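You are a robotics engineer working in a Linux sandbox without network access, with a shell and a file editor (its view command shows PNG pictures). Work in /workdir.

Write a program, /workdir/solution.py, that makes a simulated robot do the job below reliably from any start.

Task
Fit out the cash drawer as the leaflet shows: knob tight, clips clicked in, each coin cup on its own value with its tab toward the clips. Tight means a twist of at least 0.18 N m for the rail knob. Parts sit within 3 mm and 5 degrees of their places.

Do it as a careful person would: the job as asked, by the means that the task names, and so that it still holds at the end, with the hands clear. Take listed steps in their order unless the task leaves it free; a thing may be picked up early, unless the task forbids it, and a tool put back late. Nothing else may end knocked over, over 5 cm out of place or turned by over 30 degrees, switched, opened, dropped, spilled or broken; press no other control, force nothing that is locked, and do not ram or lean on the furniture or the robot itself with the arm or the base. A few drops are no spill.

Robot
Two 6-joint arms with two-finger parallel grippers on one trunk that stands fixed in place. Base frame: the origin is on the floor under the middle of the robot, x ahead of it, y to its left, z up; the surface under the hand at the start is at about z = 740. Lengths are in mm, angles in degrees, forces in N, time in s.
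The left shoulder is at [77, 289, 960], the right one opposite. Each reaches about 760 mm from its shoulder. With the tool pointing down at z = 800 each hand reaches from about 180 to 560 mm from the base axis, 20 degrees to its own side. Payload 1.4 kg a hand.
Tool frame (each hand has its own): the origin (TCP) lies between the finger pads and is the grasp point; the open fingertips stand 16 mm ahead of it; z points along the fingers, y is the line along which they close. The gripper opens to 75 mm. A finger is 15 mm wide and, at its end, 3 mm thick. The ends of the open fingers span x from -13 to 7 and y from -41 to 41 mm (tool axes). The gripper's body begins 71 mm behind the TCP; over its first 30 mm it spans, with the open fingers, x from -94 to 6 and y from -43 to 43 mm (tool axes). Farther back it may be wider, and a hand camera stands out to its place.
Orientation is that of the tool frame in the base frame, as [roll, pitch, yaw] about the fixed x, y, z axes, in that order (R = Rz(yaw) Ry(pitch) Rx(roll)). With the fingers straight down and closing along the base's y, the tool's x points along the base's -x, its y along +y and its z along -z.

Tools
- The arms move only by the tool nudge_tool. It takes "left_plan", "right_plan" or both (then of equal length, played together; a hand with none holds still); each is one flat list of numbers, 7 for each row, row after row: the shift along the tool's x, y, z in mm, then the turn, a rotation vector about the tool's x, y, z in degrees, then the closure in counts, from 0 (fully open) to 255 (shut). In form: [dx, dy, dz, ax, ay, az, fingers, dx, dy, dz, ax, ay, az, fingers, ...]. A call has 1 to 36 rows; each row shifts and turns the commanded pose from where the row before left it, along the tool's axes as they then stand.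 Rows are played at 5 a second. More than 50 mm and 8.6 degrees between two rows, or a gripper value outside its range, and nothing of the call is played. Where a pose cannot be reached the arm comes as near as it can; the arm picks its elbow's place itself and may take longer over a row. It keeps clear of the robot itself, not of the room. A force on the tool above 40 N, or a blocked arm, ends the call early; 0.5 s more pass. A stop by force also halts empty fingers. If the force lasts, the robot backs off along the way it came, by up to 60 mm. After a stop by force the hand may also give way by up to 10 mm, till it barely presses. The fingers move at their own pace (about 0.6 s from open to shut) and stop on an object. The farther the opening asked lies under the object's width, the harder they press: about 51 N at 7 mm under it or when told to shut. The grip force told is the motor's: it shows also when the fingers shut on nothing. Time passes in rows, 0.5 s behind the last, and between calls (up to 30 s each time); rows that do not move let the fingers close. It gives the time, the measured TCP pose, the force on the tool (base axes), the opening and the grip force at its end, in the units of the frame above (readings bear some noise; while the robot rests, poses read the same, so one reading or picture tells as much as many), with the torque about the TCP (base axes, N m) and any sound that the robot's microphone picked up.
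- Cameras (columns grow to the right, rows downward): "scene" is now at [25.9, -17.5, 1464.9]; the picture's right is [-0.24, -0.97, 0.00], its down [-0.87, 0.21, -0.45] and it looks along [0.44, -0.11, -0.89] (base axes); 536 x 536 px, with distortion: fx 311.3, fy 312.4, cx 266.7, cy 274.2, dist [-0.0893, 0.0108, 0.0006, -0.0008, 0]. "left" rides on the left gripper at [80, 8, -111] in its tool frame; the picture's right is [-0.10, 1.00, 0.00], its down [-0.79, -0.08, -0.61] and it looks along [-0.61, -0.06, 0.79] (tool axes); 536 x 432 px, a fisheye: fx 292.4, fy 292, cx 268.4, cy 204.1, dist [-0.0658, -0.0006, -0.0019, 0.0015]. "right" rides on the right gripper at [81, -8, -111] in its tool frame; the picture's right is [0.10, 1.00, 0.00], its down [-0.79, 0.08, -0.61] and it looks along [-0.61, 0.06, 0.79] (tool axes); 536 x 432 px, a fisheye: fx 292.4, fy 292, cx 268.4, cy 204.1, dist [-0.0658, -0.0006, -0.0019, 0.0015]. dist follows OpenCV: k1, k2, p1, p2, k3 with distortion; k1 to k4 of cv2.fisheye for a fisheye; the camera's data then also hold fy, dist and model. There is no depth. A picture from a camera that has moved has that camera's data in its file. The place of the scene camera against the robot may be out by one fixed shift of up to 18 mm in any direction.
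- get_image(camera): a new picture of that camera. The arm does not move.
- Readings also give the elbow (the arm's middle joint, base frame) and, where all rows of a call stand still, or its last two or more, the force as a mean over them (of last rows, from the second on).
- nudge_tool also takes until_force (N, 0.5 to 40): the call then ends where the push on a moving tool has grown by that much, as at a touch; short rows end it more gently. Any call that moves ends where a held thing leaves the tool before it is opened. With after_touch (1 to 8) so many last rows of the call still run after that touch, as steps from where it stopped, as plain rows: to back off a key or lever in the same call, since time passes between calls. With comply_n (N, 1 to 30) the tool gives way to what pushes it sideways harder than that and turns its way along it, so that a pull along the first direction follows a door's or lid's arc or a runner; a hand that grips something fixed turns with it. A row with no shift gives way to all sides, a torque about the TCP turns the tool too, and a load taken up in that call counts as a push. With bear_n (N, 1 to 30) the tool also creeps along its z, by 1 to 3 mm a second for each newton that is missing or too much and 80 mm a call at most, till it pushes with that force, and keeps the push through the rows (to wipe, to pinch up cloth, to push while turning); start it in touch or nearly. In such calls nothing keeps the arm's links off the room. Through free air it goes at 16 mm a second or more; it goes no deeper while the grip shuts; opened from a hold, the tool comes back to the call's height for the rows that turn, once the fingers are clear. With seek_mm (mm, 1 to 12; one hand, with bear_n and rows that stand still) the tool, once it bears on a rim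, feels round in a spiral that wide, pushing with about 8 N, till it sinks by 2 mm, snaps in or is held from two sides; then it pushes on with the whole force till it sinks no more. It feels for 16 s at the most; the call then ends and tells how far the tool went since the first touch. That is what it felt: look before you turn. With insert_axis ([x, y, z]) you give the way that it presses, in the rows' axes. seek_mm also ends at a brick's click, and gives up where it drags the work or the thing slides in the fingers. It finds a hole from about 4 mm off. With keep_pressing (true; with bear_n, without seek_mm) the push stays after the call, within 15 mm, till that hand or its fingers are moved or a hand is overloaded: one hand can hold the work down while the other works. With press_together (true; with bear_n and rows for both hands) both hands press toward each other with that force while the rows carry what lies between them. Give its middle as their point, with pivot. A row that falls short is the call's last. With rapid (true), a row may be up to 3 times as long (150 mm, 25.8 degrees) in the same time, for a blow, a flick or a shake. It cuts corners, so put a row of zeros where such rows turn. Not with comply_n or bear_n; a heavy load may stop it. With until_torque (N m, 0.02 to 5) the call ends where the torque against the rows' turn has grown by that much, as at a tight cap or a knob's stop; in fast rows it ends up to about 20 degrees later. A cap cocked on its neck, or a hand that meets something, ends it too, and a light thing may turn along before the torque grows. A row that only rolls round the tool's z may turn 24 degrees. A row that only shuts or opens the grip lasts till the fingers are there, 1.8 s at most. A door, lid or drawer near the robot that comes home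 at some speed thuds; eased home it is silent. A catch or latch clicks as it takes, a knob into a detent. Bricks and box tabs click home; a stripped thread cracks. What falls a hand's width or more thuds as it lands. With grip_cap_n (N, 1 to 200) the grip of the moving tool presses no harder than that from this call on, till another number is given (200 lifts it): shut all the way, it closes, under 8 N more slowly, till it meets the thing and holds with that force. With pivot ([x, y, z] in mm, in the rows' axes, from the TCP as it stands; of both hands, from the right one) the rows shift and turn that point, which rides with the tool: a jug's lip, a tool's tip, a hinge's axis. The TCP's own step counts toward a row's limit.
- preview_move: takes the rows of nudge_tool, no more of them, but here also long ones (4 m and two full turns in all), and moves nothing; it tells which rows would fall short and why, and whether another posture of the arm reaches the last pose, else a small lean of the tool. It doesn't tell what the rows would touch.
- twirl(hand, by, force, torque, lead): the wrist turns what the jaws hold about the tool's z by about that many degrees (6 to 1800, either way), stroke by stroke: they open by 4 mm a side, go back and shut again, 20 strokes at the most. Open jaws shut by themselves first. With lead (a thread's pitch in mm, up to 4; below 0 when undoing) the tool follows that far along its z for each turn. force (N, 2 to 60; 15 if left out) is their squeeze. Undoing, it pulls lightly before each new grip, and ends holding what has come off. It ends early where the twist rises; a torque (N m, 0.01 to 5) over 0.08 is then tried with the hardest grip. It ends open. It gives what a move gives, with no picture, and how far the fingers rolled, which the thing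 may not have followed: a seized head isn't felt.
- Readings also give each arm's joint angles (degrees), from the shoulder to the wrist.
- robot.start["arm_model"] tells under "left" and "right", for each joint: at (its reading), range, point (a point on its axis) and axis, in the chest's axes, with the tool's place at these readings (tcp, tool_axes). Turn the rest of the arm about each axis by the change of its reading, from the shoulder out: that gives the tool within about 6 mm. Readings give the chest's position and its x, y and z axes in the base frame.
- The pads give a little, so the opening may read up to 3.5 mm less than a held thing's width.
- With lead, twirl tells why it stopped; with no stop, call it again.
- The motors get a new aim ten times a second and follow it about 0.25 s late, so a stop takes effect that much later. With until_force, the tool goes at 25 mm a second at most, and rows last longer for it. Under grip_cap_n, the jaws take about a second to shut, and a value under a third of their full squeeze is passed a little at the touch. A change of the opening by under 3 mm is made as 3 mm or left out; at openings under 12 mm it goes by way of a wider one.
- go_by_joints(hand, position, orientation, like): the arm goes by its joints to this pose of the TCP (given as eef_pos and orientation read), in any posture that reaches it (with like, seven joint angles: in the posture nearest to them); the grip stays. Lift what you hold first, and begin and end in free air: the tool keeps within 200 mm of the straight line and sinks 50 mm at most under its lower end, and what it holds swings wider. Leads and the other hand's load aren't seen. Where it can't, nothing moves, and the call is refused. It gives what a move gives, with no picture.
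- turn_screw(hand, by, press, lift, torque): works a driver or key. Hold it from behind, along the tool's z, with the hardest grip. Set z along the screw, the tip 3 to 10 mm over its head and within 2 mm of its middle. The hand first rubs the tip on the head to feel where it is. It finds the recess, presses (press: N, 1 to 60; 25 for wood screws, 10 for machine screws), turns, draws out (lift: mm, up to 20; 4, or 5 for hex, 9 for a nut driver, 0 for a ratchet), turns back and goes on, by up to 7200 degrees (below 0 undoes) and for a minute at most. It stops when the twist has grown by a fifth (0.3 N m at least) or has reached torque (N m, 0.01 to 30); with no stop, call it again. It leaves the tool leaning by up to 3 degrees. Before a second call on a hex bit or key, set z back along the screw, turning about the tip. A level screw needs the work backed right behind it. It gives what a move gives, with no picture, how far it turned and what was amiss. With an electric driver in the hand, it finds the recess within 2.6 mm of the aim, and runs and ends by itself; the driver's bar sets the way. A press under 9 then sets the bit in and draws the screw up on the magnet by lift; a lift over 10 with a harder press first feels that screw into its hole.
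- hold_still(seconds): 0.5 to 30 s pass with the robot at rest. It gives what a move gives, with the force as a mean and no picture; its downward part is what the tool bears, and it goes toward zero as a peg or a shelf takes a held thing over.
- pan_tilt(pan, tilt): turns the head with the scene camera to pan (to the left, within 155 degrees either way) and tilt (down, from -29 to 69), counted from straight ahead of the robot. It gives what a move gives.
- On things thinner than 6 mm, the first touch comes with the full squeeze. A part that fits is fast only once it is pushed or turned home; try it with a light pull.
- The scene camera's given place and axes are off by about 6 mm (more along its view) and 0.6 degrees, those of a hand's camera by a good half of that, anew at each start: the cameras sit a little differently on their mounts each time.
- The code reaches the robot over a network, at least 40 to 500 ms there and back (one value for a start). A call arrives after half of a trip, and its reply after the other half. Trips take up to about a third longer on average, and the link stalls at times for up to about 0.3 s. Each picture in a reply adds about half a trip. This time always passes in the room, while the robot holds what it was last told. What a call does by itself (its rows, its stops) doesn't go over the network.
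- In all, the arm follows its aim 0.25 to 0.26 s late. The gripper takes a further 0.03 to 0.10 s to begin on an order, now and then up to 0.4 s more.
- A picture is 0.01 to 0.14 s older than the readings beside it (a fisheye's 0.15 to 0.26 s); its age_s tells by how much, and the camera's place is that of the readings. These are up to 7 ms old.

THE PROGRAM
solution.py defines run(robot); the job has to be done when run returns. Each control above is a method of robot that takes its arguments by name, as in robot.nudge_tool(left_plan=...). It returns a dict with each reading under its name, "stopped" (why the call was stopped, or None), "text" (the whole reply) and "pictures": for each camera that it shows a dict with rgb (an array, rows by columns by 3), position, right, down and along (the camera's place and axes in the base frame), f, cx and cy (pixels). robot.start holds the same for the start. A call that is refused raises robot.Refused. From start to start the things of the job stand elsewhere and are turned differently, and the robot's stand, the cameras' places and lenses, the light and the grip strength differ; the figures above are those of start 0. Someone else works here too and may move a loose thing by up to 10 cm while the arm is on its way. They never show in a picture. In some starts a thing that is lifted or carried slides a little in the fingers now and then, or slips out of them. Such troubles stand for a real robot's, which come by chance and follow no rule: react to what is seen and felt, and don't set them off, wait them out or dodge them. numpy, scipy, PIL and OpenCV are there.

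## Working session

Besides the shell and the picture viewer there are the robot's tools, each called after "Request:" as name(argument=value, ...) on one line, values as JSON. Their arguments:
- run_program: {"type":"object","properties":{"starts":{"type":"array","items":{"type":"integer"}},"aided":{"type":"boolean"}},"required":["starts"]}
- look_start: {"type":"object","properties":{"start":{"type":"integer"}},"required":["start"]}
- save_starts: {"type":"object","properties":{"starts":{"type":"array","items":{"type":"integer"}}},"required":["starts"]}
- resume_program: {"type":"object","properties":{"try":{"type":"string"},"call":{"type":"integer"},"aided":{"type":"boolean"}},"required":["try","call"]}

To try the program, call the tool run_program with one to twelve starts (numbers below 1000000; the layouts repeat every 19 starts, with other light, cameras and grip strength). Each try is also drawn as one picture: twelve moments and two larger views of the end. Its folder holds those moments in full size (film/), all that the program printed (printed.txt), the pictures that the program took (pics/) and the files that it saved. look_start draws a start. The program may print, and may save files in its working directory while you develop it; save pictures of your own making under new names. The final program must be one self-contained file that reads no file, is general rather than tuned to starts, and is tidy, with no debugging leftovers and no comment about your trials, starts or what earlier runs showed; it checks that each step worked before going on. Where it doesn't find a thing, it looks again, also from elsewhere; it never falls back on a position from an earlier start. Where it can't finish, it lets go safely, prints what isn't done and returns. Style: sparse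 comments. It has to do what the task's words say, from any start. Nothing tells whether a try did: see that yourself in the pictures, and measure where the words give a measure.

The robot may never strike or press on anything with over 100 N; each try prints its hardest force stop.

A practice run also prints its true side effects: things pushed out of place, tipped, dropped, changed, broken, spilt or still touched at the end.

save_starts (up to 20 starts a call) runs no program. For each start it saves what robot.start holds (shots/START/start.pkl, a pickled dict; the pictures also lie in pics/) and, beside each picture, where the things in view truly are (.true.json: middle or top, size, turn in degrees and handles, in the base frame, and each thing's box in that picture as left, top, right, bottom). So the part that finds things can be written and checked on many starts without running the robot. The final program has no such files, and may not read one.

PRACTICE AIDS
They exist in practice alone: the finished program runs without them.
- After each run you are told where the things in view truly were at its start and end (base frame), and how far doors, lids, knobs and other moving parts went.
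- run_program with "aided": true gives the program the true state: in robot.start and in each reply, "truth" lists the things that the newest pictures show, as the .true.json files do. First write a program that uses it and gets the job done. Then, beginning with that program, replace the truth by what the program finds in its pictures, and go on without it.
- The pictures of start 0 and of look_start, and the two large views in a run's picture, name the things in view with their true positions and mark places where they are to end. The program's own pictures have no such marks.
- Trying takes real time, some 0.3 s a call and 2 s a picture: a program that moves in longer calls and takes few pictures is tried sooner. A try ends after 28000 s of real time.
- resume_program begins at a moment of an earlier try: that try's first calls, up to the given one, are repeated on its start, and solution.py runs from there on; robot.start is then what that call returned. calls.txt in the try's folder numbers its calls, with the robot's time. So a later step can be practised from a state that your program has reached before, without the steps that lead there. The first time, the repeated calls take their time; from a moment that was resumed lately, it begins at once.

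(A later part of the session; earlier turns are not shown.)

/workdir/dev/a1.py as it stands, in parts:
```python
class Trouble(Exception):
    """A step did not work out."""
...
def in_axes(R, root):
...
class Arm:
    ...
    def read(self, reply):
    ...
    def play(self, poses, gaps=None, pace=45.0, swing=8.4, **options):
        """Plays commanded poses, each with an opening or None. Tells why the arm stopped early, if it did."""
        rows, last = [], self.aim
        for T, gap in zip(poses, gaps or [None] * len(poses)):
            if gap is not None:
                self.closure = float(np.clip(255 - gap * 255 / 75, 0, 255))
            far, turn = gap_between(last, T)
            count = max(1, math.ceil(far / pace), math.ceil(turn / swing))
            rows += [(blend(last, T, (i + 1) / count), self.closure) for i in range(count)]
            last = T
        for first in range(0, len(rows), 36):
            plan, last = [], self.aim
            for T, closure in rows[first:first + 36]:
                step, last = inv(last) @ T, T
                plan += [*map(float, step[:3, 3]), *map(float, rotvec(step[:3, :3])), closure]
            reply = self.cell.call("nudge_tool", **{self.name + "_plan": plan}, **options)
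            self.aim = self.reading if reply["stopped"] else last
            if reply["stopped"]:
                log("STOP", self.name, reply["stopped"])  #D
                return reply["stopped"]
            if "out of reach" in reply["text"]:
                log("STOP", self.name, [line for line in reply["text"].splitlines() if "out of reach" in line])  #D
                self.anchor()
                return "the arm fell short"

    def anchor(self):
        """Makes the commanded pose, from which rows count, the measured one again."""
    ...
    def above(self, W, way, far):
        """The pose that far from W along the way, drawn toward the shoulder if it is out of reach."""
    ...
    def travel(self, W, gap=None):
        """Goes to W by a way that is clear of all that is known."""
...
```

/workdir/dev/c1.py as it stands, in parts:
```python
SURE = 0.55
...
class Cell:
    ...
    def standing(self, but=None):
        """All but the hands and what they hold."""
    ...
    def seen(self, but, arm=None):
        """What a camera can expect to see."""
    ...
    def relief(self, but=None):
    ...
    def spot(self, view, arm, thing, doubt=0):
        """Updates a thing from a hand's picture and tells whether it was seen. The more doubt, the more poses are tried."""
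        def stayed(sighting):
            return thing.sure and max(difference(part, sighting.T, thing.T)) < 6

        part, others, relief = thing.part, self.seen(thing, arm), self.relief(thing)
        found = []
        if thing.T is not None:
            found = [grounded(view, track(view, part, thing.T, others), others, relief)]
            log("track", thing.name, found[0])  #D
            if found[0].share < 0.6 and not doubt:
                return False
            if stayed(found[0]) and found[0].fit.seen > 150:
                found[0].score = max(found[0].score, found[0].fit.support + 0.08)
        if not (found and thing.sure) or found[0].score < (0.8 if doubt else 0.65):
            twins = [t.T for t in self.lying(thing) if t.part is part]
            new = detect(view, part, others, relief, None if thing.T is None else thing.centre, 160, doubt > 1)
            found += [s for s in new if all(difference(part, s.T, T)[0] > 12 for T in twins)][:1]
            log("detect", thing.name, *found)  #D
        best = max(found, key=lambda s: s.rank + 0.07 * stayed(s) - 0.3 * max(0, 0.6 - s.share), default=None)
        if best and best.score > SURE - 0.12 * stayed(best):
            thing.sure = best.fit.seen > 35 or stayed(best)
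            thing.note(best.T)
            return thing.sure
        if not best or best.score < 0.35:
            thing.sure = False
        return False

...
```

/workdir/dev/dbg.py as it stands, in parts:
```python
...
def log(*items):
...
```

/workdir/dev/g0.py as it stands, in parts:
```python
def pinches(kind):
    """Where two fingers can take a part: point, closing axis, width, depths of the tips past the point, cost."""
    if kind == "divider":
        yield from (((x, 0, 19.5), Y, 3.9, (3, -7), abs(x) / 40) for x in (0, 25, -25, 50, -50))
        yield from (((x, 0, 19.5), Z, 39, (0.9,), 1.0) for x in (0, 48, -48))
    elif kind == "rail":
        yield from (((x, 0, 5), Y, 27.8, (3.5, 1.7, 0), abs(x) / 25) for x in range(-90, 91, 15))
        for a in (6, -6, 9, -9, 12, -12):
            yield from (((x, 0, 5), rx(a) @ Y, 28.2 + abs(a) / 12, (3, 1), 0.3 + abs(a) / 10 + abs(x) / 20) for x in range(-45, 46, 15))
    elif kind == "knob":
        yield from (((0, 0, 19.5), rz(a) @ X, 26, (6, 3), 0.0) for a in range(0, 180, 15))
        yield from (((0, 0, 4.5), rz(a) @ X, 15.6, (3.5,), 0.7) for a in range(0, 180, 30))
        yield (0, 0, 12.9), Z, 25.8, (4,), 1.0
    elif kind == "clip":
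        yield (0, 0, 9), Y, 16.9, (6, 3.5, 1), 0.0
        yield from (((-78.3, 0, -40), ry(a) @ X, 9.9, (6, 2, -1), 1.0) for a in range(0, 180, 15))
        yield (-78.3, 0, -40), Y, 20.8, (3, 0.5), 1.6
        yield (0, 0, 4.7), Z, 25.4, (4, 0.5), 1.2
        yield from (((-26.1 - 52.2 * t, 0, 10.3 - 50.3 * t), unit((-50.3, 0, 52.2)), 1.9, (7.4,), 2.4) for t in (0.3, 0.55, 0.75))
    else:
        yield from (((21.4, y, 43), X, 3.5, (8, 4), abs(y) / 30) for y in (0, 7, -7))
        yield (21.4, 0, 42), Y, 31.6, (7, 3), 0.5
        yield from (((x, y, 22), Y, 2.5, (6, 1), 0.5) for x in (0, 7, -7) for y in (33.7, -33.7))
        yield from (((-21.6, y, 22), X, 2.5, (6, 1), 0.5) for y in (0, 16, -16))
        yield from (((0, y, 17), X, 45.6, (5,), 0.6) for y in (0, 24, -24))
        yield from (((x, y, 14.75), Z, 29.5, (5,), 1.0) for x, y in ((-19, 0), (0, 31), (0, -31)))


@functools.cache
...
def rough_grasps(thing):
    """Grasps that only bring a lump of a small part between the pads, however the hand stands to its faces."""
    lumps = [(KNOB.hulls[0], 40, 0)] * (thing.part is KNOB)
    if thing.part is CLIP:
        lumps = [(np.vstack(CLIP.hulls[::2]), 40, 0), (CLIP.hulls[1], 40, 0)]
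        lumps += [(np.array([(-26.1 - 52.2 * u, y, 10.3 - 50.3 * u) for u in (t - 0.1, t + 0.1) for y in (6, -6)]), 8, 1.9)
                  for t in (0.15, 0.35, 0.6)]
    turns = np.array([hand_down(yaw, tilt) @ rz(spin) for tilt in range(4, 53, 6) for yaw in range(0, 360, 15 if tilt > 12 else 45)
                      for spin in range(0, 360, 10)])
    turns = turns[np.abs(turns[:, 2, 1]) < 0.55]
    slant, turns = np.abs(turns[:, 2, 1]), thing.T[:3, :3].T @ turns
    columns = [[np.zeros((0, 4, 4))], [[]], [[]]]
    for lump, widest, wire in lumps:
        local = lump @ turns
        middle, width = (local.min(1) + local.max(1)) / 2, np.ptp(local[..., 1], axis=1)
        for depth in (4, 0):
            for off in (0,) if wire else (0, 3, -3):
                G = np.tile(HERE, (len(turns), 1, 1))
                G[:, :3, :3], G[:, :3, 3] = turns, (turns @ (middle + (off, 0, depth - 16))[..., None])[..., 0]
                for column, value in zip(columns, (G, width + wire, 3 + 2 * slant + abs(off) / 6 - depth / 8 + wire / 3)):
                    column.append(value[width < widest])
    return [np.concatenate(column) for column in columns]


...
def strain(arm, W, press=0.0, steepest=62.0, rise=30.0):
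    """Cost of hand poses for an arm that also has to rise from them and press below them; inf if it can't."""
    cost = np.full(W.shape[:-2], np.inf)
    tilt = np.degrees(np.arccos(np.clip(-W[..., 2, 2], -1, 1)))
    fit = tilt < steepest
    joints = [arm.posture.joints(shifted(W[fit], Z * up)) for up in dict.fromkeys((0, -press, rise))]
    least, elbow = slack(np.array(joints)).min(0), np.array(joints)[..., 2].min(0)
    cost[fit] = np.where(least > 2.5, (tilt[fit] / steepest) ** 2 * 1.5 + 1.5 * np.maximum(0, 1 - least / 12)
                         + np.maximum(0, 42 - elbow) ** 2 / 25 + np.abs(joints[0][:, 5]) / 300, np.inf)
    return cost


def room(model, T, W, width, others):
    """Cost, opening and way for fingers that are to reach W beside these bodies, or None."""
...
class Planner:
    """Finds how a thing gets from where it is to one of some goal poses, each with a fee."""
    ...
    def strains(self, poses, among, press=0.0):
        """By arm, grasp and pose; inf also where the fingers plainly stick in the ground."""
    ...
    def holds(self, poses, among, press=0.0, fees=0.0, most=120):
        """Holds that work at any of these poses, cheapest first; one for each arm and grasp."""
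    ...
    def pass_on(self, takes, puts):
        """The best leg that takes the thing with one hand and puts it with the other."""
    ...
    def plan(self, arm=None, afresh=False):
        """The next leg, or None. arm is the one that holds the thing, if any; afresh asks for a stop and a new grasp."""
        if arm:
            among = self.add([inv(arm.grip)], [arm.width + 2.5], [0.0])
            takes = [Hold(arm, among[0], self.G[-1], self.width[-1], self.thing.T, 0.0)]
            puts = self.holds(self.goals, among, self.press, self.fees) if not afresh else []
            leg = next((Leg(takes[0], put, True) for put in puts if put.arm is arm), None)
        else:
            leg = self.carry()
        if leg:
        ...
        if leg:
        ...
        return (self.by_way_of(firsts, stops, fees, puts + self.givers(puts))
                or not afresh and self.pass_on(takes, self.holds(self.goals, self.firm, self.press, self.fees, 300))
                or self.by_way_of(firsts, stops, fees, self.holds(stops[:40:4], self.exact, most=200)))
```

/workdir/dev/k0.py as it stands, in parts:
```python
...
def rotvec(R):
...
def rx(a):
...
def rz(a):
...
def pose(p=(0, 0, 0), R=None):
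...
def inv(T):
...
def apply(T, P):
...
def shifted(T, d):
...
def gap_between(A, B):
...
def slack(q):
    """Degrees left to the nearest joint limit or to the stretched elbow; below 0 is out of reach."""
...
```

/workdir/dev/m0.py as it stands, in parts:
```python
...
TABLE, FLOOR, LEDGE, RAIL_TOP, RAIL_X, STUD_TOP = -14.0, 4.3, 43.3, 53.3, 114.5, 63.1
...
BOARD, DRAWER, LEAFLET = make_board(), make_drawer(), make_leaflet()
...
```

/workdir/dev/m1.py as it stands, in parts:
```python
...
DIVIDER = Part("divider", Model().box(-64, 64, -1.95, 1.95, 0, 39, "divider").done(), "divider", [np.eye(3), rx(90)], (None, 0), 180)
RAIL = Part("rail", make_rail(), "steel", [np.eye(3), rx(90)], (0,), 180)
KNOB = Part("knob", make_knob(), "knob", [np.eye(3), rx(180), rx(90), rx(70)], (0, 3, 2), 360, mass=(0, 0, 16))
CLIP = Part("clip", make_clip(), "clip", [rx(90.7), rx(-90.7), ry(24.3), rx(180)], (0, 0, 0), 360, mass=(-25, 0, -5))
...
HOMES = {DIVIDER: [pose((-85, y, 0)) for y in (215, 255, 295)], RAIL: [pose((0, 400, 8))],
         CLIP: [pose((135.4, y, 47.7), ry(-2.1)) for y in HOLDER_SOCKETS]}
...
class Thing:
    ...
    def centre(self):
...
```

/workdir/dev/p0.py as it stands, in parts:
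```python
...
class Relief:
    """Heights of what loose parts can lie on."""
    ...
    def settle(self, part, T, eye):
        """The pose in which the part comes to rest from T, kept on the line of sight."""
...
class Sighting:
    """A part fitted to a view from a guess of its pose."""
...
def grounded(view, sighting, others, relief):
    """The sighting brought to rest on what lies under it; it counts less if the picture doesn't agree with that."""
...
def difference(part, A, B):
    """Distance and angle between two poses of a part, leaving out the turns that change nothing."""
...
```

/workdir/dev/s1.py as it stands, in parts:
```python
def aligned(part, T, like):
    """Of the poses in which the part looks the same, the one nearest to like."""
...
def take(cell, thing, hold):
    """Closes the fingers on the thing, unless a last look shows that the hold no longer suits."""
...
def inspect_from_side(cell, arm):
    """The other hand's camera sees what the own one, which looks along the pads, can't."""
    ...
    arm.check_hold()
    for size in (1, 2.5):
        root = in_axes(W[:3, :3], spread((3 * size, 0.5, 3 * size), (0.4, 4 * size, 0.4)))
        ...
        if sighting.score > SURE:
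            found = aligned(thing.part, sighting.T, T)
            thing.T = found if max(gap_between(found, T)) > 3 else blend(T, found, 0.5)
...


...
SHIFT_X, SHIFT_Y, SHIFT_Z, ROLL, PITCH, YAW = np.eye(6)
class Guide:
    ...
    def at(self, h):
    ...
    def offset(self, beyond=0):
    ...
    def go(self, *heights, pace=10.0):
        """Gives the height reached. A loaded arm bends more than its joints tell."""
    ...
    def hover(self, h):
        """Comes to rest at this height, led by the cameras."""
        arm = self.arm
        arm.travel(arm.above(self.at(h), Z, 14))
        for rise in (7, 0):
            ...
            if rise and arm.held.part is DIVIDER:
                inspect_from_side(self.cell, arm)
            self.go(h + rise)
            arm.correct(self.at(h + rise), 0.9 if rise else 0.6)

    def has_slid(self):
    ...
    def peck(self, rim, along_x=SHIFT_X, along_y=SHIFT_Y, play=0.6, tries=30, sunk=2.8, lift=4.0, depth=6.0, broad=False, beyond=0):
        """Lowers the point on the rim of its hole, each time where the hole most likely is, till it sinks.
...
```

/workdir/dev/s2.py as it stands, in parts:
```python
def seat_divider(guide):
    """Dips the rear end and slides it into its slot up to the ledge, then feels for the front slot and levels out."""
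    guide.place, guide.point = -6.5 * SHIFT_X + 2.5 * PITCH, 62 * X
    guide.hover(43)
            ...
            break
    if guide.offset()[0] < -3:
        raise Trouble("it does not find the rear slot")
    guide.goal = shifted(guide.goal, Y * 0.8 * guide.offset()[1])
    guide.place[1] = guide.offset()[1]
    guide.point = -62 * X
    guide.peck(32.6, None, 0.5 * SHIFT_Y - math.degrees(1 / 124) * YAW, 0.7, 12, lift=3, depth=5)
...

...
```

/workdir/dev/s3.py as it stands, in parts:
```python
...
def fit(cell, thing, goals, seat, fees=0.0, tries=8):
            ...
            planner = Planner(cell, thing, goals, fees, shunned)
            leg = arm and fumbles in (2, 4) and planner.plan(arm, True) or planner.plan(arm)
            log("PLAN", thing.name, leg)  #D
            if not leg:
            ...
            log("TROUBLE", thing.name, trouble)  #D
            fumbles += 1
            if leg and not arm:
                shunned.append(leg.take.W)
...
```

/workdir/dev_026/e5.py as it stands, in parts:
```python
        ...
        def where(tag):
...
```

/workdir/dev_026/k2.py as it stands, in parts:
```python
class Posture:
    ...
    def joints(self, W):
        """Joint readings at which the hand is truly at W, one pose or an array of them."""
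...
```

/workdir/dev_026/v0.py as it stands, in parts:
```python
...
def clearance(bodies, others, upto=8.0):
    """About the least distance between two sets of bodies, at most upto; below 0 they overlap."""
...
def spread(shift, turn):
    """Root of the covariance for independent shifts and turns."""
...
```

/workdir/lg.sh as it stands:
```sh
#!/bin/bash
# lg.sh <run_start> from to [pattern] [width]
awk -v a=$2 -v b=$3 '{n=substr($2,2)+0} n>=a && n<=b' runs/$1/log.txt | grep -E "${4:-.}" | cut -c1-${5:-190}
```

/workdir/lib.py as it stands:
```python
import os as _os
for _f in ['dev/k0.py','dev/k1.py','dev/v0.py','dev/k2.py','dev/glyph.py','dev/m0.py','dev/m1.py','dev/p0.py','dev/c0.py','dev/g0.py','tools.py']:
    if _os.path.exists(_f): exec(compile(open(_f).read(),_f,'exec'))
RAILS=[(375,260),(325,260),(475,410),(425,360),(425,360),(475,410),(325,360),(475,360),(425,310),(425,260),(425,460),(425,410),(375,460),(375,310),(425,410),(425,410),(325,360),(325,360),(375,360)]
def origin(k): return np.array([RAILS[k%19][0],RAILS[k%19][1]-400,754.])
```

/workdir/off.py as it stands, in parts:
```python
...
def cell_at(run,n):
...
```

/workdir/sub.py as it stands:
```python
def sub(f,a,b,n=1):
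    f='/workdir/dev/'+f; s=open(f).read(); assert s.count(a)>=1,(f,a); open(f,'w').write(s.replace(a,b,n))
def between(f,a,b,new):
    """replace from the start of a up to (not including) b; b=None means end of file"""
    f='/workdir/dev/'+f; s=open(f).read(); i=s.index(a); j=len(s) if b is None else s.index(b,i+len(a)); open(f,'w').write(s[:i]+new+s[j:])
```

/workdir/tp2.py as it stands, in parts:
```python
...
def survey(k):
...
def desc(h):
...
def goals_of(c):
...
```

```bash
cd /workdir && cat off.py; ./lg.sh 037_start29 486 505 "." 230 | grep -v "look" | head -40; python show.py 037_start29 495 499 m=01 s=1.4 c=2
```

```text
# offline cell from a saved state
exec(open('show.py').read().split("if __name__")[0])
for _f in ['dev/a1.py','dev/c1.py']+sorted(glob.glob('dev/s?.py'))+['dev/dbg.py']: exec(compile(open(_f).read(),_f,'exec'))
np.set_printoptions(precision=2,suppress=True,linewidth=200)
def log(*a): print(*a)
class Bot:
    start=pickle.load(open('shots/0/start.pkl','rb'))
def cell_at(run,n):
    run=glob.glob('runs/'+run+'*')[0][5:]; c=Cell(Bot()); restore(c,state(run,n)); c.run=run; return c
def view_at(c,n):
    v=shot(c.run,n,None); balance(v,c.seen(None,c.arms['right' in picture(c.run,n)]),np.ones(3)); return v
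806 #487 sits grey cup <0.83 sup0.74 n305 col0.87 bl0.18 sh0.78 [-51.7  36.4   4.8] r[ 0.1 -0.1  0.1]> <0.83 sup0.74 n306 col0.87 bl0.19 sh0.78 [-51.7  36.2   4.9] r[ 0.  -0.2  0.1]> 1.340230358032163 0.15460206719982209
806 #487 PLAN white cup <right c1.69 tilt48 tip[23.5 -0.  39.9] y[0. 1. 0.] gap48> -> <right c1.00 tilt45 tip[23.5  0.  39.9] y[0. 1. 0.] gap48> goal[-52.3 112.5   4.3] r[0. 0. 0.]
811 #489 track white cup <0.51 sup0.60 n413 col0.44 bl0.19 sh1.00 [  37.8 -434.4   -2.7] r[19.   0.1 -4.9]>
811 #489 detect white cup <0.68 sup0.60 n413 col0.44 bl0.19 sh1.00 [  37.8 -434.4   -2.7] r[19.   0.1 -4.9]> <0.60 sup0.63 n83 col0.55 bl0.13 sh0.39 [ -16.  -435.3   32.7] r[172.4 -38.5  15.6]>
811 #489 track orange cup <0.86 sup0.73 n215 col0.85 bl0.12 sh0.87 [ 132.5 -385.1   -0.1] r[-0.3  0.2 90.9]>
811 #489 take 2.065156615463105 2.0538727056313206 2
816 #490 approach 13 [-0.3 -1.5  0.6 -0.3 -0.  -0.1] [-4.6  2.8  2. ]
816 #491 approach 0 [ 0.  -0.8 -0.5 -0.4  0.  -0.5] [ 0.1 -1.1  2.6]
818 #492 closed 31.1 31.6
820 #493 STOP right stopped in row 10 (right hand): the held thing left the tool; the commanded pose is now the measured one
820 #493 TROUBLE white cup it slipped out
824 #495 track white cup <-0.30 sup0.16 n338 col-0.03 bl0.19 sh1.00 [ 105.8 -231.2  101.5] r[17.2 14.2 -5.4]>
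824 #495 detect white cup <-0.30 sup0.16 n338 col-0.03 bl0.19 sh1.00 [ 105.8 -231.2  101.5] r[17.2 14.2 -5.4]> <0.74 sup0.71 n34 col0.92 bl0.11 sh0.59 [ 174.8 -317.6   35.9] r[168.4 -16.6  41.7]>
824 #495 track green cup <0.89 sup0.65 n210 col0.99 bl0.10 sh1.00 [ 155.2 -214.4    0.1] r[ 0.1 -0.4 38.5]>
828 #497 track white cup <0.40 sup0.36 n168 col0.78 bl0.08 sh1.00 [ 180.7 -320.3   35.2] r[169.2 -18.4  37. ]>
828 #497 detect white cup <0.40 sup0.36 n168 col0.78 bl0.08 sh1.00 [ 180.7 -320.3   35.2] r[169.2 -18.4  37. ]> <0.82 sup0.56 n192 col0.93 bl0.06 sh1.00 [ 168.8 -318.2   22.7] r[ 10.7 104.5 -10.6]>
828 #497 PLAN white cup None
842 #499 track white cup <0.81 sup0.54 n189 col0.92 bl0.06 sh1.00 [ 169.1 -320.6   22.6] r[ 11.  104.4 -11. ]>
842 #499 detect white cup <0.81 sup0.54 n189 col0.92 bl0.06 sh1.00 [ 169.1 -320.6   22.6] r[ 11.  104.4 -11. ]> <0.81 sup0.55 n189 col0.92 bl0.06 sh1.00 [ 169.1 -320.6   22.7] r[ 11.  104.4 -11. ]>
842 #499 track orange cup <0.51 sup0.51 n255 col0.54 bl0.17 sh0.88 [ 133.5 -388.6    0.3] r[ 0.2  1.5 89.4]>
842 #499 detect orange cup <0.59 sup0.51 n255 col0.54 bl0.17 sh0.88 [ 133.5 -388.6    0.3] r[ 0.2  1.5 89.4]> <0.32 sup0.42 n82 col0.59 bl0.18 sh0.23 [ 114.  -428.2   -0.2] r[23.4 11.6 -7.7]>
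842 #499 PLAN white cup None
852 #501 track white cup <0.81 sup0.54 n196 col0.92 bl0.06 sh1.00 [ 168.8 -320.1   22.8] r[ 11.2 104.5 -10.6]>
852 #501 detect white cup <0.81 sup0.54 n196 col0.92 bl0.06 sh1.00 [ 168.8 -320.1   22.8] r[ 11.2 104.5 -10.6]> <0.81 sup0.54 n196 col0.92 bl0.06 sh1.00 [ 168.8 -320.1   22.8] r[ 11.2 104.5 -10.6]>
852 #501 track orange cup <0.55 sup0.57 n302 col0.55 bl0.18 sh0.91 [ 133.2 -389.3    0.2] r[-0.7  2.5 89.3]>
852 #501 detect orange cup <0.65 sup0.57 n302 col0.55 bl0.18 sh0.91 [ 133.2 -389.3    0.2] r[-0.7  2.5 89.3]> <0.34 sup0.63 n47 col0.56 bl0.17 sh0.11 [ 148.  -431.7   18.4] r[-57.7 -53.1  73.9]>
852 #501 PLAN white cup None
862 #503 track white cup <0.81 sup0.54 n196 col0.92 bl0.06 sh1.00 [ 168.8 -320.1   22.7] r[ 11.2 104.4 -10.8]>
862 #503 detect white cup <0.81 sup0.54 n196 col0.92 bl0.06 sh1.00 [ 168.8 -320.1   22.7] r[ 11.2 104.4 -10.8]> <0.81 sup0.54 n196 col0.92 bl0.06 sh1.00 [ 168.8 -320.1   22.7] r[ 11.2 104.4 -10.8]>
862 #503 track orange cup <0.55 sup0.57 n303 col0.55 bl0.18 sh0.92 [ 133.1 -389.3    0.2] r[-0.5  2.7 89.2]>
862 #503 detect orange cup <0.65 sup0.57 n303 col0.55 bl0.18 sh0.92 [ 133.1 -389.3    0.2] r[-0.5  2.7 89.2]> <0.24 sup0.36 n124 col0.62 bl0.22 sh0.34 [ 119.9 -421.7    0.5] r[28.3 12.9  4.5]>
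862 #503 PLAN white cup None
862 #503 PLAN purple cup <right c0.24 tilt1 tip[21.4 -0.  35. ] y[-1. -0.  0.] gap20> -> <right c0.16 tilt0 tip[21.4 -0.  35. ] y[-1.  0.  0.] gap20> goal[-103.4 -112.5    4.3] r[0. 0. 0.]
872 #505 track purple cup <0.86 sup0.65 n289 col0.99 bl0.15 sh0.98 [  40.4 -235.3    0.1] r[-0.2 -0.7 -0.4]>
872 #505 take 1.1966833159916812 1.6207392944582681 2
```

View /workdir/v/a.png

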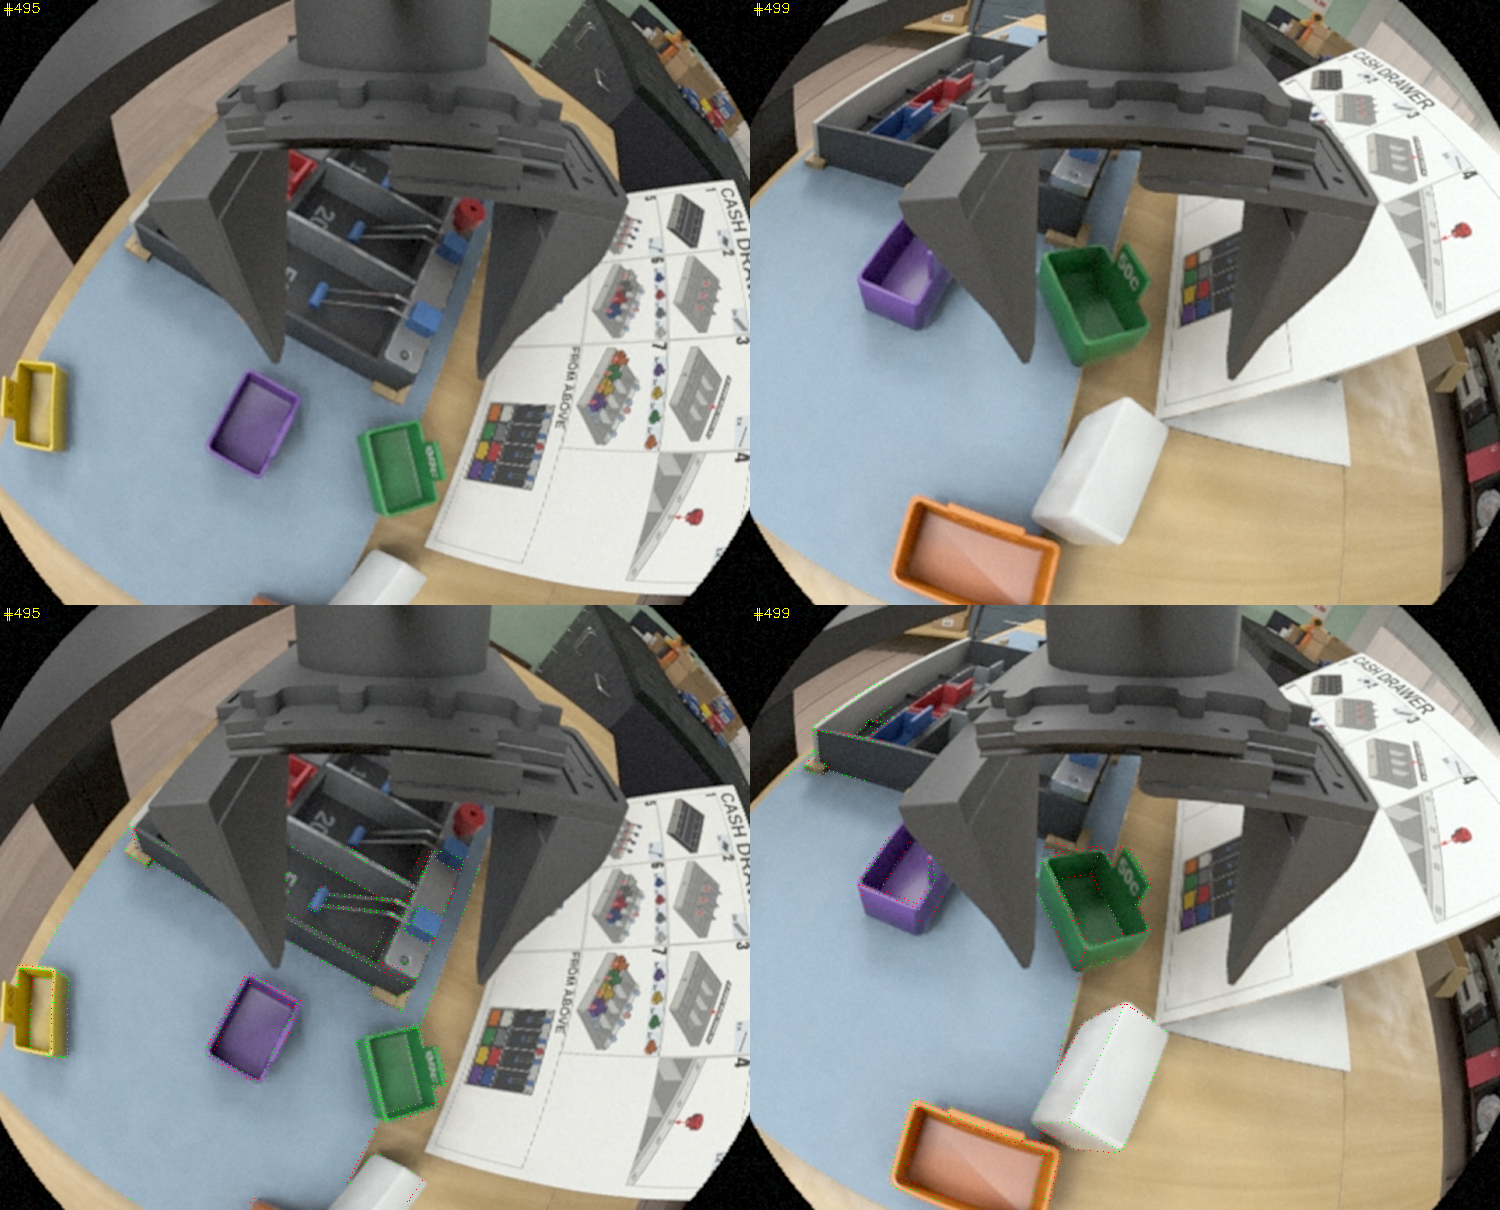

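```bash
cd /workdir && cat > t29.py <<'E'
exec(open('off.py').read())
import time
c=cell_at('037_start29',503); t=c.cups['white']
print('station in base', inv(c.trunk[1])[:3,3], 'leaflet', c.fixed[2][1][:3,3])
p=Planner(c,t,[pose((-52.3,112.5,FLOOR))])
costs=p.strains([t.T],p.exact)
print('finite',np.isfinite(costs).sum(axis=(1,2)))
takes=p.holds([t.T],p.exact)
for h in takes[:12]: print(h)
print(len(takes))
W=t.T@p.G[p.exact]
s=strain(c.arms[1],W,0,rise=6)
for k in np.argsort(s)[:10]: print(s[k],p.width[k],p.G[k][:3,3],np.degrees(np.arccos(-W[k][2,2])), costs[1,k], room(t.part.model,t.T,W[k],p.width[k],p.others))
t0=time.time(); print(p.plan(), time.time()-t0)
E
python t29.py
```

```text
station in base [427.36  64.69 754.  ] leaflet [219.29 -58.21 -14.  ]
finite [ 0 73]
0
0.23582281649332315 2.5 [-14.93 -33.7   15.91] 22.748783785026266 [0.24] None
0.23592417238144445 2.5 [ -7.93 -33.7   15.91] 22.748783785026266 [0.24] None
0.23602624597002866 2.5 [ -0.93 -33.7   15.91] 22.748783785026266 [0.24] None
0.23602787600287656 2.5 [-18.9  -33.7   12.87] 22.748783785026266 [0.24] None
0.23613030480888425 2.5 [-11.9  -33.7   12.87] 22.748783785026266 [0.24] None
0.23623346128512185 2.5 [ -4.9  -33.7   12.87] 22.748783785026266 [0.24] None
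0.3892280009526541 2.5 [-14.07 -33.7   14.93] 30.235599722072983 [0.39] None
0.38933548119960903 2.5 [ -7.07 -33.7   14.93] 30.235599722072983 [0.39] None
0.3894437596817484 2.5 [ -0.07 -33.7   14.93] 30.235599722072983 [0.39] None
0.3894885389147041 2.5 [-17.61 -33.7   11.39] 30.235599722072983 [0.39] None
None 4.322144508361816
```

```bash
cd /workdir && cat tp4.py; cat tp3.py; grep -h "PLAN.*cup" runs/03[0-7]_start*/log.txt | sed -E 's/.*cup <[a-z]+ c[0-9.]+ tilt[0-9]+ tip\[[^]]*\] y\[([^]]*)\] (gap[0-9]+)>.*/\2/' | sort | uniq -c; grep -h -B12 "slipped out" runs/0[23]*/log.txt | grep -E "PLAN|slipped" | cut -c1-150
```

```text
__name__='x'
exec(open('tp2.py').read())
c=survey(10); jobs=goals_of(c)
for t,goals,press in jobs[:5]:
    t.T=goals[0]; t.done=True
cl=sorted(c.clips,key=lambda clip:(1 if clip.at_home else 0 if clip.centre[0] > 150 else 2, clip.centre[1]))
for t,y in zip(cl[:3],(112.5,-112.5,-37.5)):
    t.T=pose((RAIL_X,y,RAIL_TOP)); t.done=True
t=cl[3]; print(t.centre)
s=[T[1,3] for T in c.free_sockets(t)]; print(s)
goals=[pose((RAIL_X,y,RAIL_TOP)) for y in s]
P=Planner(c,t,goals,np.subtract(s,s[-1])/50)
takes=P.holds([t.T],P.exact); print(len(takes)); [print('  ',desc(h)) for h in takes[:3]]
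puts=P.holds(goals,P.firm,P.press,P.fees,60); print(len(puts)); [print('  ',desc(h),h.T[1,3]) for h in puts[::3]]
stops,fees=P.stops(); print(len(stops), len(P.givers(puts)))
print(P.by_way_of(takes[:60],stops,fees,puts), len(P.rooms))
print(P.by_way_of(takes[:60],stops,fees,P.givers(puts)), len(P.rooms))
print(P.pass_on(takes,puts), len(P.rooms))
P=Planner(c,t,goals,np.subtract(s,s[-1])/50)
print(P.plan(), len(P.rooms))
__name__='x'
exec(open('tp2.py').read())
def show(leg):
    if not leg: return 'NONE !!!!!!'
    s=desc(leg.take)+(' ROUGH' if leg.take.rough else '')+' -> '+desc(leg.put)
    return s+(' PASS' if leg.meeting is not None else '')+(' y%.0f'%leg.put.T[1,3] if leg.final else ' STOP %s up%s'%(leg.put.T[:3,3].round(0),leg.put.T[2,:3].round(1)))
def order(clip): return (1 if clip.at_home else 0 if clip.centre[0] > 150 else 2, clip.centre[1])
for k in map(int,sys.argv[1:]):
    c=survey(k); print('== layout',k,inv(c.trunk[1])[:2,3].round(0)); jobs=goals_of(c)
    jobs[5:9]=sorted(jobs[5:9],key=lambda j:order(j[0]))
    if k==4: c.cups['red'].T=c.cups['red'].T@pose((0,0,30),rx(180)); c.cups['red'].T[2,3]=0
    if k==12: c.knob.T=pose((218,145.5,11.8),rx(180))
    for t,goals,press in jobs:
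        fees=0
        if t.part is CLIP:
            s=[T[1,3] for T in c.free_sockets(t)]
            if t.at_home: s=[s[max(0,len(s)-1-sum(not u.done and order(u)[0]>1 for u in c.clips))]]
            goals=[pose((RAIL_X,y,RAIL_TOP)) for y in s]; fees=np.subtract(s,s[-1])/50
        for n in range(4):
            t0=time.time(); P=Planner(c,t,goals,fees); leg=P.plan()
            if n or not leg or not leg.final or leg.meeting is not None or os.environ.get("ALL"): print('  ',t.name,t.centre.round(0),'%.1fs'%(time.time()-t0),show(leg))
            if not leg: t.T=goals[-1]; break
            t.T=leg.put.T
            if leg.final: break
        t.done=True
        if t.part is RAIL: t.T=goals[0]
      1 1044 #634 PLAN white cup None
      1 1055 #637 PLAN white cup None
      1 1062 #639 PLAN white cup None
      1 1069 #641 PLAN white cup None
      1 1108 #653 PLAN white cup None
      1 1115 #655 PLAN white cup None
      1 1122 #657 PLAN white cup None
      1 1129 #659 PLAN white cup None
      1 828 #497 PLAN white cup None
      1 842 #499 PLAN white cup None
      1 852 #501 PLAN white cup None
      1 862 #503 PLAN white cup None
      2 gap13
     20 gap18
     78 gap20
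      2 gap22
      1 gap46
     20 gap48
1216 #750 PLAN orange cup <right c0.77 tilt0 tip[21.4  0.  35. ] y[-0.  1.  0.] gap48> -> <right c0.15 tilt0 tip[21.4  0.  35. ] y[0. 1. 0.] gap48> go
1227 #756 TROUBLE orange cup it slipped out
423 #247 TROUBLE white cup it slipped out
236 #132 PLAN knob <left c0.11 tilt15 tip[ 1.3  0.8 13.7] y[-0.5  0.9  0. ] gap42> -> <left c0.24 tilt15 tip[ 1.3  0.8 13.7] y[-0.5  0.9  0. ] gap42> 
246 #138 TROUBLE knob it slipped out
831 #422 PLAN grey cup <right c0.20 tilt0 tip[21.4 -0.  35. ] y[-1.  0. -0.] gap20> -> <right c0.49 tilt0 tip[21.4 -0.  35. ] y[-1.  0.  0.] gap20> go
842 #428 TROUBLE grey cup it slipped out
806 #487 PLAN white cup <right c1.69 tilt48 tip[23.5 -0.  39.9] y[0. 1. 0.] gap48> -> <right c1.00 tilt45 tip[23.5  0.  39.9] y[0. 1. 0.] gap48> goal[
820 #493 TROUBLE white cup it slipped out
```

```bash
cd /workdir && cat tp2.py | head -60; sed -n '/^class Relief/,/^def /p' dev/p0.py
```

```text
import sys
exec(open('off.py').read())
def last(run): return max(int(f.split('/')[-1][:-4]) for f in glob.glob(f'runs/{run}/state/*.pkl'))
def survey(k):
    run=('024_start%d' if k in (4,9,10,12,15,16,17,18) else '023_start%d')%k
    return cell_at(run,last(run)) if 0 else cell_from(run)
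def cell_from(run):
    c=Cell(Bot()); restore(c,state(run,last(run))); c.run=run; return c
def desc(h):
    W=h.W; z=W[:3,2]; g=inv(h.T)@W
    return f"{h.arm.name[0]} c{h.cost:.1f} t{np.degrees(np.arccos(-z[2])):.0f} at{apply(g,(0,0,16)).round(0)} s{np.degrees(np.arcsin(g[2,1])):.0f} g{h.gap:.0f} e{h.arm.posture.joints(W)[2]:.0f}/{h.arm.posture.joints(shifted(W,Z*30))[2]:.0f}"
def goals_of(c):
    out=[(t,[pose((39.6,y,FLOOR),rz(a)) for a in (0,180)],8) for t,y in zip(c.dividers,(-75,0,75))]
    out+=[(c.rail,[pose((RAIL_X,0,LEDGE+up),rz(-90)) for up in (0,4.3)],8),(c.knob,[pose((RAIL_X,0,RAIL_TOP),rz(a)) for a in range(0,360,15)],8)]
    out+=[(t,[pose((RAIL_X,y,RAIL_TOP)) for y in COLUMNS],25) for t in c.clips]
    for x,paints in CUP_ROWS: out+=[(c.cups[p],[pose((x,y,FLOOR))],5) for p,y in list(zip(paints,COLUMNS))[::-1]]
    return out
if __name__=='__main__':
  for k in map(int,sys.argv[1:]):
    c=survey(k); print('== layout',k,inv(c.trunk[1])[:2,3].round(0))
    for t,goals,press in goals_of(c):
        if t.part is CLIP:
            P=Planner(c.arms,t,c.standing(t)); s=''
            for g in goals:
                r=P.carry(t.T,[g],press); s+=' %s'%(r and '%s%.1f'%(r[0].arm.name[0],r[0].cost+r[1].cost))
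            print('  clip',t.centre.round(0),s); continue
        t0=time.time(); r=Planner(c.arms,t,c.standing(t)).carry(t.T,goals,press)
        if not r or r[0].cost+r[1].cost>2.5 or time.time()-t0>3: print('  ',t.name,t.centre.round(0),t.T[2,:3].round(1),'%.1fs'%(time.time()-t0),r and (desc(r[0]),desc(r[1])))
        t.T=goals[0]; t.done=True
class Relief:
    """Heights of what loose parts can lie on."""

    def __init__(self, bodies):
        self.heights = np.full((350, 750), TABLE, np.float32)
        solids = [apply(T, corners) for model, T in bodies for _, corners, _ in model.solids]
        for corners in sorted(solids, key=lambda c: c[:, 2].max()):
            hull = cv2.convexHull(np.round((corners[:, 1::-1] + (750, 300)) * 8).astype(np.int32))
            cv2.fillConvexPoly(self.heights, hull, float(corners[:, 2].max()), shift=4)
        self.heights = np.minimum(self.heights, cv2.erode(self.heights, np.ones((2, 2))) + 40)
        self.feet = cv2.erode(self.heights, np.ones((5, 5)))

    def at(self, P, lenient=False):
        """Lenient: points that stick in a step's side count as beside it."""
        cell = np.clip(np.round((P[..., :2] + (300, 750)) / 2).astype(int), 0, (349, 749))
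        heights, feet = (z[cell[..., 0], cell[..., 1]] for z in (self.heights, self.feet))
        return np.where(lenient & (heights - P[..., 2] > 5), feet, heights)

    def settle(self, part, T, eye):
        """The pose in which the part comes to rest from T, kept on the line of sight."""
        for _ in range(5):
            P, mass = apply(T, part.model.points), apply(T, part.mass)
            lifts = np.c_[np.ones(len(P)), P[:, 1] - mass[1], mass[0] - P[:, 0]]
            up, *tilt = linprog(X, -lifts, P[:, 2] - self.at(P, True), bounds=[(None, None)] + [(-0.12, 0.12)] * 2).x
            sight = unit(mass - eye)
            T = twist(np.r_[sight * up / min(sight[2], -0.3), np.degrees(tilt), 0], mass) @ T
            if abs(up) < 0.3 and np.abs(tilt).max() < 0.01:
                break
        return T

    def on_ray(self, part, R, origin, ray):
        """Poses, turned by R with the anchor on the ray, that stand on the ground or on what juts from it."""
        points = (part.model.points - part.anchor) @ R.T
        points = points[np.argsort(points[:, 2])][::max(1, len(points) // 120)]
        low = points[0, 2]
        levels = np.array([TABLE, 0.0, FLOOR, 11.0, 37.3, LEDGE, RAIL_TOP])
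        places = origin + ray * (levels[:, None] - low - origin[2]) / min(ray[2], -0.05)
        sunk = self.at(places[:, None] + points) - (places[:, None] + points)[..., 2]
        stands = (sunk.max(1) > -2) & ((sunk > 3).mean(1) < np.where(levels < 1, 0.3, 0.12))
        return [pose(p - R @ part.anchor, R) for p in places[stands]]


def silhouette(view, part, T, corner, scale, shape):
```

```bash
cd /workdir && cp -r dev dev_037 && python - <<'E'
from sub import *
# 1 strain, force stops
sub('g0.py','''    least, elbow = slack(np.array(joints)).min(0), np.array(joints)[..., 2].min(0)
    cost[fit] = np.where(least > 2.5, (tilt[fit] / steepest) ** 2 * 1.5 + 1.5 * np.maximum(0, 1 - least / 12)
                         + np.maximum(0, 42 - elbow) ** 2 / 25 + np.abs(joints[0][:, 5]) / 300, np.inf)
''','''    least, elbow, wrist = slack(joints).min(0), joints[..., 2].min(0), joints[..., 3].max(0)
    stretch = np.maximum(0, 42 - elbow) ** 2 / 25 + np.maximum(0, 62 - elbow) ** 2 / 600 + np.maximum(0, wrist - 68) ** 2 / 300
    cost[fit] = np.where(least > 2.5, (tilt[fit] / steepest) ** 2 * 1.5 + 1.5 * np.maximum(0, 1 - least / 12)
                         + stretch + np.abs(joints[0, :, 5]) / 300, np.inf)
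''')
sub('g0.py','''    joints = [arm.posture.joints(shifted(W[fit], Z * up)) for up in dict.fromkeys((0, -press, rise))]''',
'''    joints = np.array([arm.posture.joints(shifted(W[fit], Z * up)) for up in dict.fromkeys((0, -press, rise))])''')
sub('a1.py','''                log("STOP", self.name, reply["stopped"])  #D
''','''                log("STOP", self.name, reply["stopped"])  #D
                if "force on the tool" in reply["stopped"]:
                    self.anchor()
''')
sub('g0.py','''                or not afresh and self.pass_on(takes, self.holds(''','''                or self.pass_on(takes, self.holds(''')
sub('s3.py','''            leg = arm and fumbles in (2, 4) and planner.plan(arm, True) or planner.plan(arm)
''','''            if arm and fumbles > 1:
                leg, fumbles = planner.plan(arm, True), 0
            leg = leg or planner.plan(arm)
''')
sub('s3.py','''            fumbles += 1
''','''            fumbles += 1 + ("force on the tool" in str(trouble))
''')
# 2 divider
between('s2.py','''    guide.place, guide.point = -6.5''','''    if guide.offset()[0] < -3:''','''    way = guide.arm.side
    guide.place, guide.point = -6.5 * SHIFT_X + 4.5 * PITCH, 62 * X
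    guide.hover(43)
    guide.peck(38.7, None, SHIFT_Y, 0.7, 12)
    guide.go(28)
    guide.place[:2] += (3.5, 1.2 * way) - guide.offset()[:2]
    first = guide.place[1]
    for _ in range(16):
        guide.go(28, pace=1.5)
        x, y, _ = guide.offset()
        if x > -1.7:
            break
        if y * way > 3.3 or (guide.place[1] - first) * way > 9:
            way = -way
        guide.place[1] += 2.2 * way
''')
sub('s2.py','''    guide.place[1] = guide.offset()[1]
''','''    guide.place[1], guide.place[4] = guide.offset()[1], 2.5
''')
# 3 tracking
sub('c1.py','''        best = max(found, key=lambda s: s.rank + 0.07 * stayed(s) - 0.3 * max(0, 0.6 - s.share), default=None)
''','''        trust = 0.2 if thing.sure and thing.at_home and found[0].score > 0.45 else 0.07
        best = max(found, key=lambda s: s.rank + trust * stayed(s) - 0.3 * max(0, 0.6 - s.share), default=None)
''')
sub('c1.py','''            found += [s for s in new if all(difference(part, s.T, T)[0] > 12 for T in twins)][:1]
''','''            found += [s for s in new if all(difference(part, s.T, T)[0] > 12 for T in twins)][:1]
        if found and found[0].score < 0.85 and part in (DIVIDER, RAIL):
            homes = [T for T in HOMES[part] if 5 < difference(part, T, thing.T)[0] < 70 and abs(T[1, 3] - thing.centre[1]) < 8]
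            found += [grounded(view, Sighting(view, part, T, others, spread(1, 1)), others, relief) for T in homes]
''')
between('s1.py','''    for size in (1, 2.5):''','''            found = aligned''','''    for size, slid in ((1, 0), (2.5, 0), (2.5, 18), (2.5, -18), (2.5, 36), (2.5, -36)):
        root = in_axes(W[:3, :3], spread((3 * size, 0.5, 3 * size), (0.4, 4 * size, 0.4)))
        sighting = Sighting(view, thing.part, T @ pose(X * slid), cell.seen(thing, other), root, apply(W, (0, 0, 8)))
        log("side", sighting, "change", (inv(T) @ sighting.T)[:3, 3], rotvec((inv(T) @ sighting.T)[:3, :3]))  #D
        if sighting.score > SURE + 0.15 * bool(slid):
''')
sub('s1.py','''        arm = self.arm
        arm.travel(arm.above(self.at(h), Z, 14))''','''        arm, grip = self.arm, self.arm.grip
        arm.travel(arm.above(self.at(h), Z, 14))''')
sub('s1.py','''                inspect_from_side(self.cell, arm)
''','''                inspect_from_side(self.cell, arm)
            if max(gap_between(inv(grip), inv(arm.grip))) > 14:
                raise Trouble("it has slid in the fingers")
''')
E
sed -n '/def spot/,/def review/p' dev/c1.py
```

```text
    def spot(self, view, arm, thing, doubt=0):
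        """Updates a thing from a hand's picture and tells whether it was seen. The more doubt, the more poses are tried."""
        def stayed(sighting):
            return thing.sure and max(difference(part, sighting.T, thing.T)) < 6

        part, others, relief = thing.part, self.seen(thing, arm), self.relief(thing)
        found = []
        if thing.T is not None:
            found = [grounded(view, track(view, part, thing.T, others), others, relief)]
            log("track", thing.name, found[0])  #D
            if found[0].share < 0.6 and not doubt:
                return False
            if stayed(found[0]) and found[0].fit.seen > 150:
                found[0].score = max(found[0].score, found[0].fit.support + 0.08)
        if not (found and thing.sure) or found[0].score < (0.8 if doubt else 0.65):
            twins = [t.T for t in self.lying(thing) if t.part is part]
            new = detect(view, part, others, relief, None if thing.T is None else thing.centre, 160, doubt > 1)
            found += [s for s in new if all(difference(part, s.T, T)[0] > 12 for T in twins)][:1]
        if found and found[0].score < 0.85 and part in (DIVIDER, RAIL):
            homes = [T for T in HOMES[part] if 5 < difference(part, T, thing.T)[0] < 70 and abs(T[1, 3] - thing.centre[1]) < 8]
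            found += [grounded(view, Sighting(view, part, T, others, spread(1, 1)), others, relief) for T in homes]
            log("detect", thing.name, *found)  #D
        trust = 0.2 if thing.sure and thing.at_home and found[0].score > 0.45 else 0.07
        best = max(found, key=lambda s: s.rank + trust * stayed(s) - 0.3 * max(0, 0.6 - s.share), default=None)
        if best and best.score > SURE - 0.12 * stayed(best):
            thing.sure = best.fit.seen > 35 or stayed(best)
            thing.note(best.T)
            return thing.sure
        if not best or best.score < 0.35:
            thing.sure = False
        return False

    def review(self, view, arm, thing, doubt=1):
```

```bash
cd /workdir && python - <<'E'
from sub import *
between('c1.py','''        if found and found[0].score < 0.85 and part in''','''        trust = ''','''            log("detect", thing.name, *found)  #D
        if part is DIVIDER and found and found[0].score < 0.85:
            homes = [aligned(part, T, found[0].T) for T in HOMES[part] if abs(T[1, 3] - found[0].T[1, 3]) < 8]
            found += [Sighting(view, part, T, others, spread((1.5, 1, 0.3), (0.7, 0.5, 1))) for T in homes]
''')
sub('g0.py','''        yield from (((x, y, 14.75), Z, 29.5, (5,), 1.0) for x, y in ((-19, 0), (0, 31), (0, -31)))
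''','''        yield from (((x, y, 14.75), Z, 29.5, (5,), 1.0) for x, y in ((-19, 0), (0, 31), (0, -31)))
        yield from (((x, 0, 14), Y, 69.8, (4,), 2.0) for x in (0, 11, -11))
''')
sub('g0.py','''    lumps = [(KNOB.hulls[0], 40, 0)] * (thing.part is KNOB)
''','''    lumps = {"knob": [(KNOB.hulls[0], 40, 0)], "cup": [(thing.part.hulls[0], 62, 0)]}.get(thing.part.kind, [])
''')
E
cat > tp5.py <<'E'
__name__='x'
exec(open('tp2.py').read())
def show(leg):
    if not leg: return 'NONE !!!!!!'
    s=desc(leg.take)+(' ROUGH' if leg.take.rough else '')+' -> '+desc(leg.put)
    return s+(' PASS' if leg.meeting is not None else '')+(' goal' if leg.final else ' STOP %s up%s'%(leg.put.T[:3,3].round(0),leg.put.T[2,:3].round(1)))
kind,seed,N=sys.argv[1],int(sys.argv[2]),int(sys.argv[3]); rng=np.random.default_rng(seed); res=[]
for it in range(N):
    k=rng.integers(19); c=survey(k); jobs=goals_of(c)
    if k==4 and c.cups['red'].T is not None: c.cups['red'].T=c.cups['red'].T@pose((0,0,30),rx(180)); c.cups['red'].T[2,3]=0
    j={'divider':rng.integers(3),'rail':3,'knob':4,'clip':5+rng.integers(4),'cup':9+rng.integers(8)}[kind]
    for n,(t,goals,_) in enumerate(jobs[:j]):
        t.T=goals[n-5 if t.part is CLIP else 0]; t.done=True
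    t,goals,_=jobs[j]
    if t.part is CLIP: goals=goals[j-5:]
    a,b=t.centre,goals[0][:3,3]; relief=Relief([x for x in c.standing(t) if x[0].radius<200 or x[0] in (BOARD,DRAWER)])
    for _ in range(50):
        p=a+(b-a)*rng.uniform(0,1)+rng.normal(0,25,3); p[2]=150
        R=rz(rng.uniform(0,360))@t.part.rests[rng.integers(t.part.kind in ('cup','divider'),len(t.part.rests))]
        T=pose(p-R@t.part.model.middle,R); P=apply(T,t.part.model.points); T[2,3]-=(P[:,2]-relief.at(P)).min()
        T=relief.settle(t.part,T,apply(T,t.part.mass)+Z*300)
        if clearance([(t.part.model,shifted(T,Z*1.5))],c.standing(t),1)>-0.5: break
    t.T=T; t.sure=True; lines=[]; head='%d L%d %s at %s up%s'%(it,k,t.name,t.centre.round(0),T[2,:3].round(1)); ok=False
    for n in range(5):
        t0=time.time(); leg=Planner(c,t,goals).plan(); lines.append('     %.0fs '%(time.time()-t0)+show(leg))
        if not leg: break
        t.T=leg.put.T
        if leg.final: ok=True; break
    res.append(n+1 if ok else 0)
    if not ok or os.environ.get('ALL'): print(head); print('\n'.join(lines))
print(kind,res)
E
(timeout 550 python tp5.py cup 1 25 > v/c1.txt &  python t29.py | tail -1; timeout 500 python tp5.py cup 2 25 > v/c2.txt; wait); cat v/c1.txt v/c2.txt | cut -c1-170
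```

```text
<right c3.60 tilt30 tip[-8.17 -0.   16.83] y[-0.  1.  0.] gap75> -> <left c0.51 tilt0 tip[21.4 -0.  39. ] y[1. 0. 0.] gap20> PASS goal[-52.3 112.5   4.3] r[0. 0. 0.] 3.2091543674468994
cup [2, 1, 1, 1, 2, 1, 1, 2, 1, 1, 1, 1, 1, 1, 1, 2, 1, 1, 2, 1, 2, 1, 2, 1, 1]
cup [1, 2, 1, 2, 1, 1, 1, 1, 1, 1, 1, 2, 1, 1, 2, 1, 1, 1, 1, 1, 2, 1, 1, 2, 1]<string>:11: RuntimeWarning: invalid value encountered in arcsin
```

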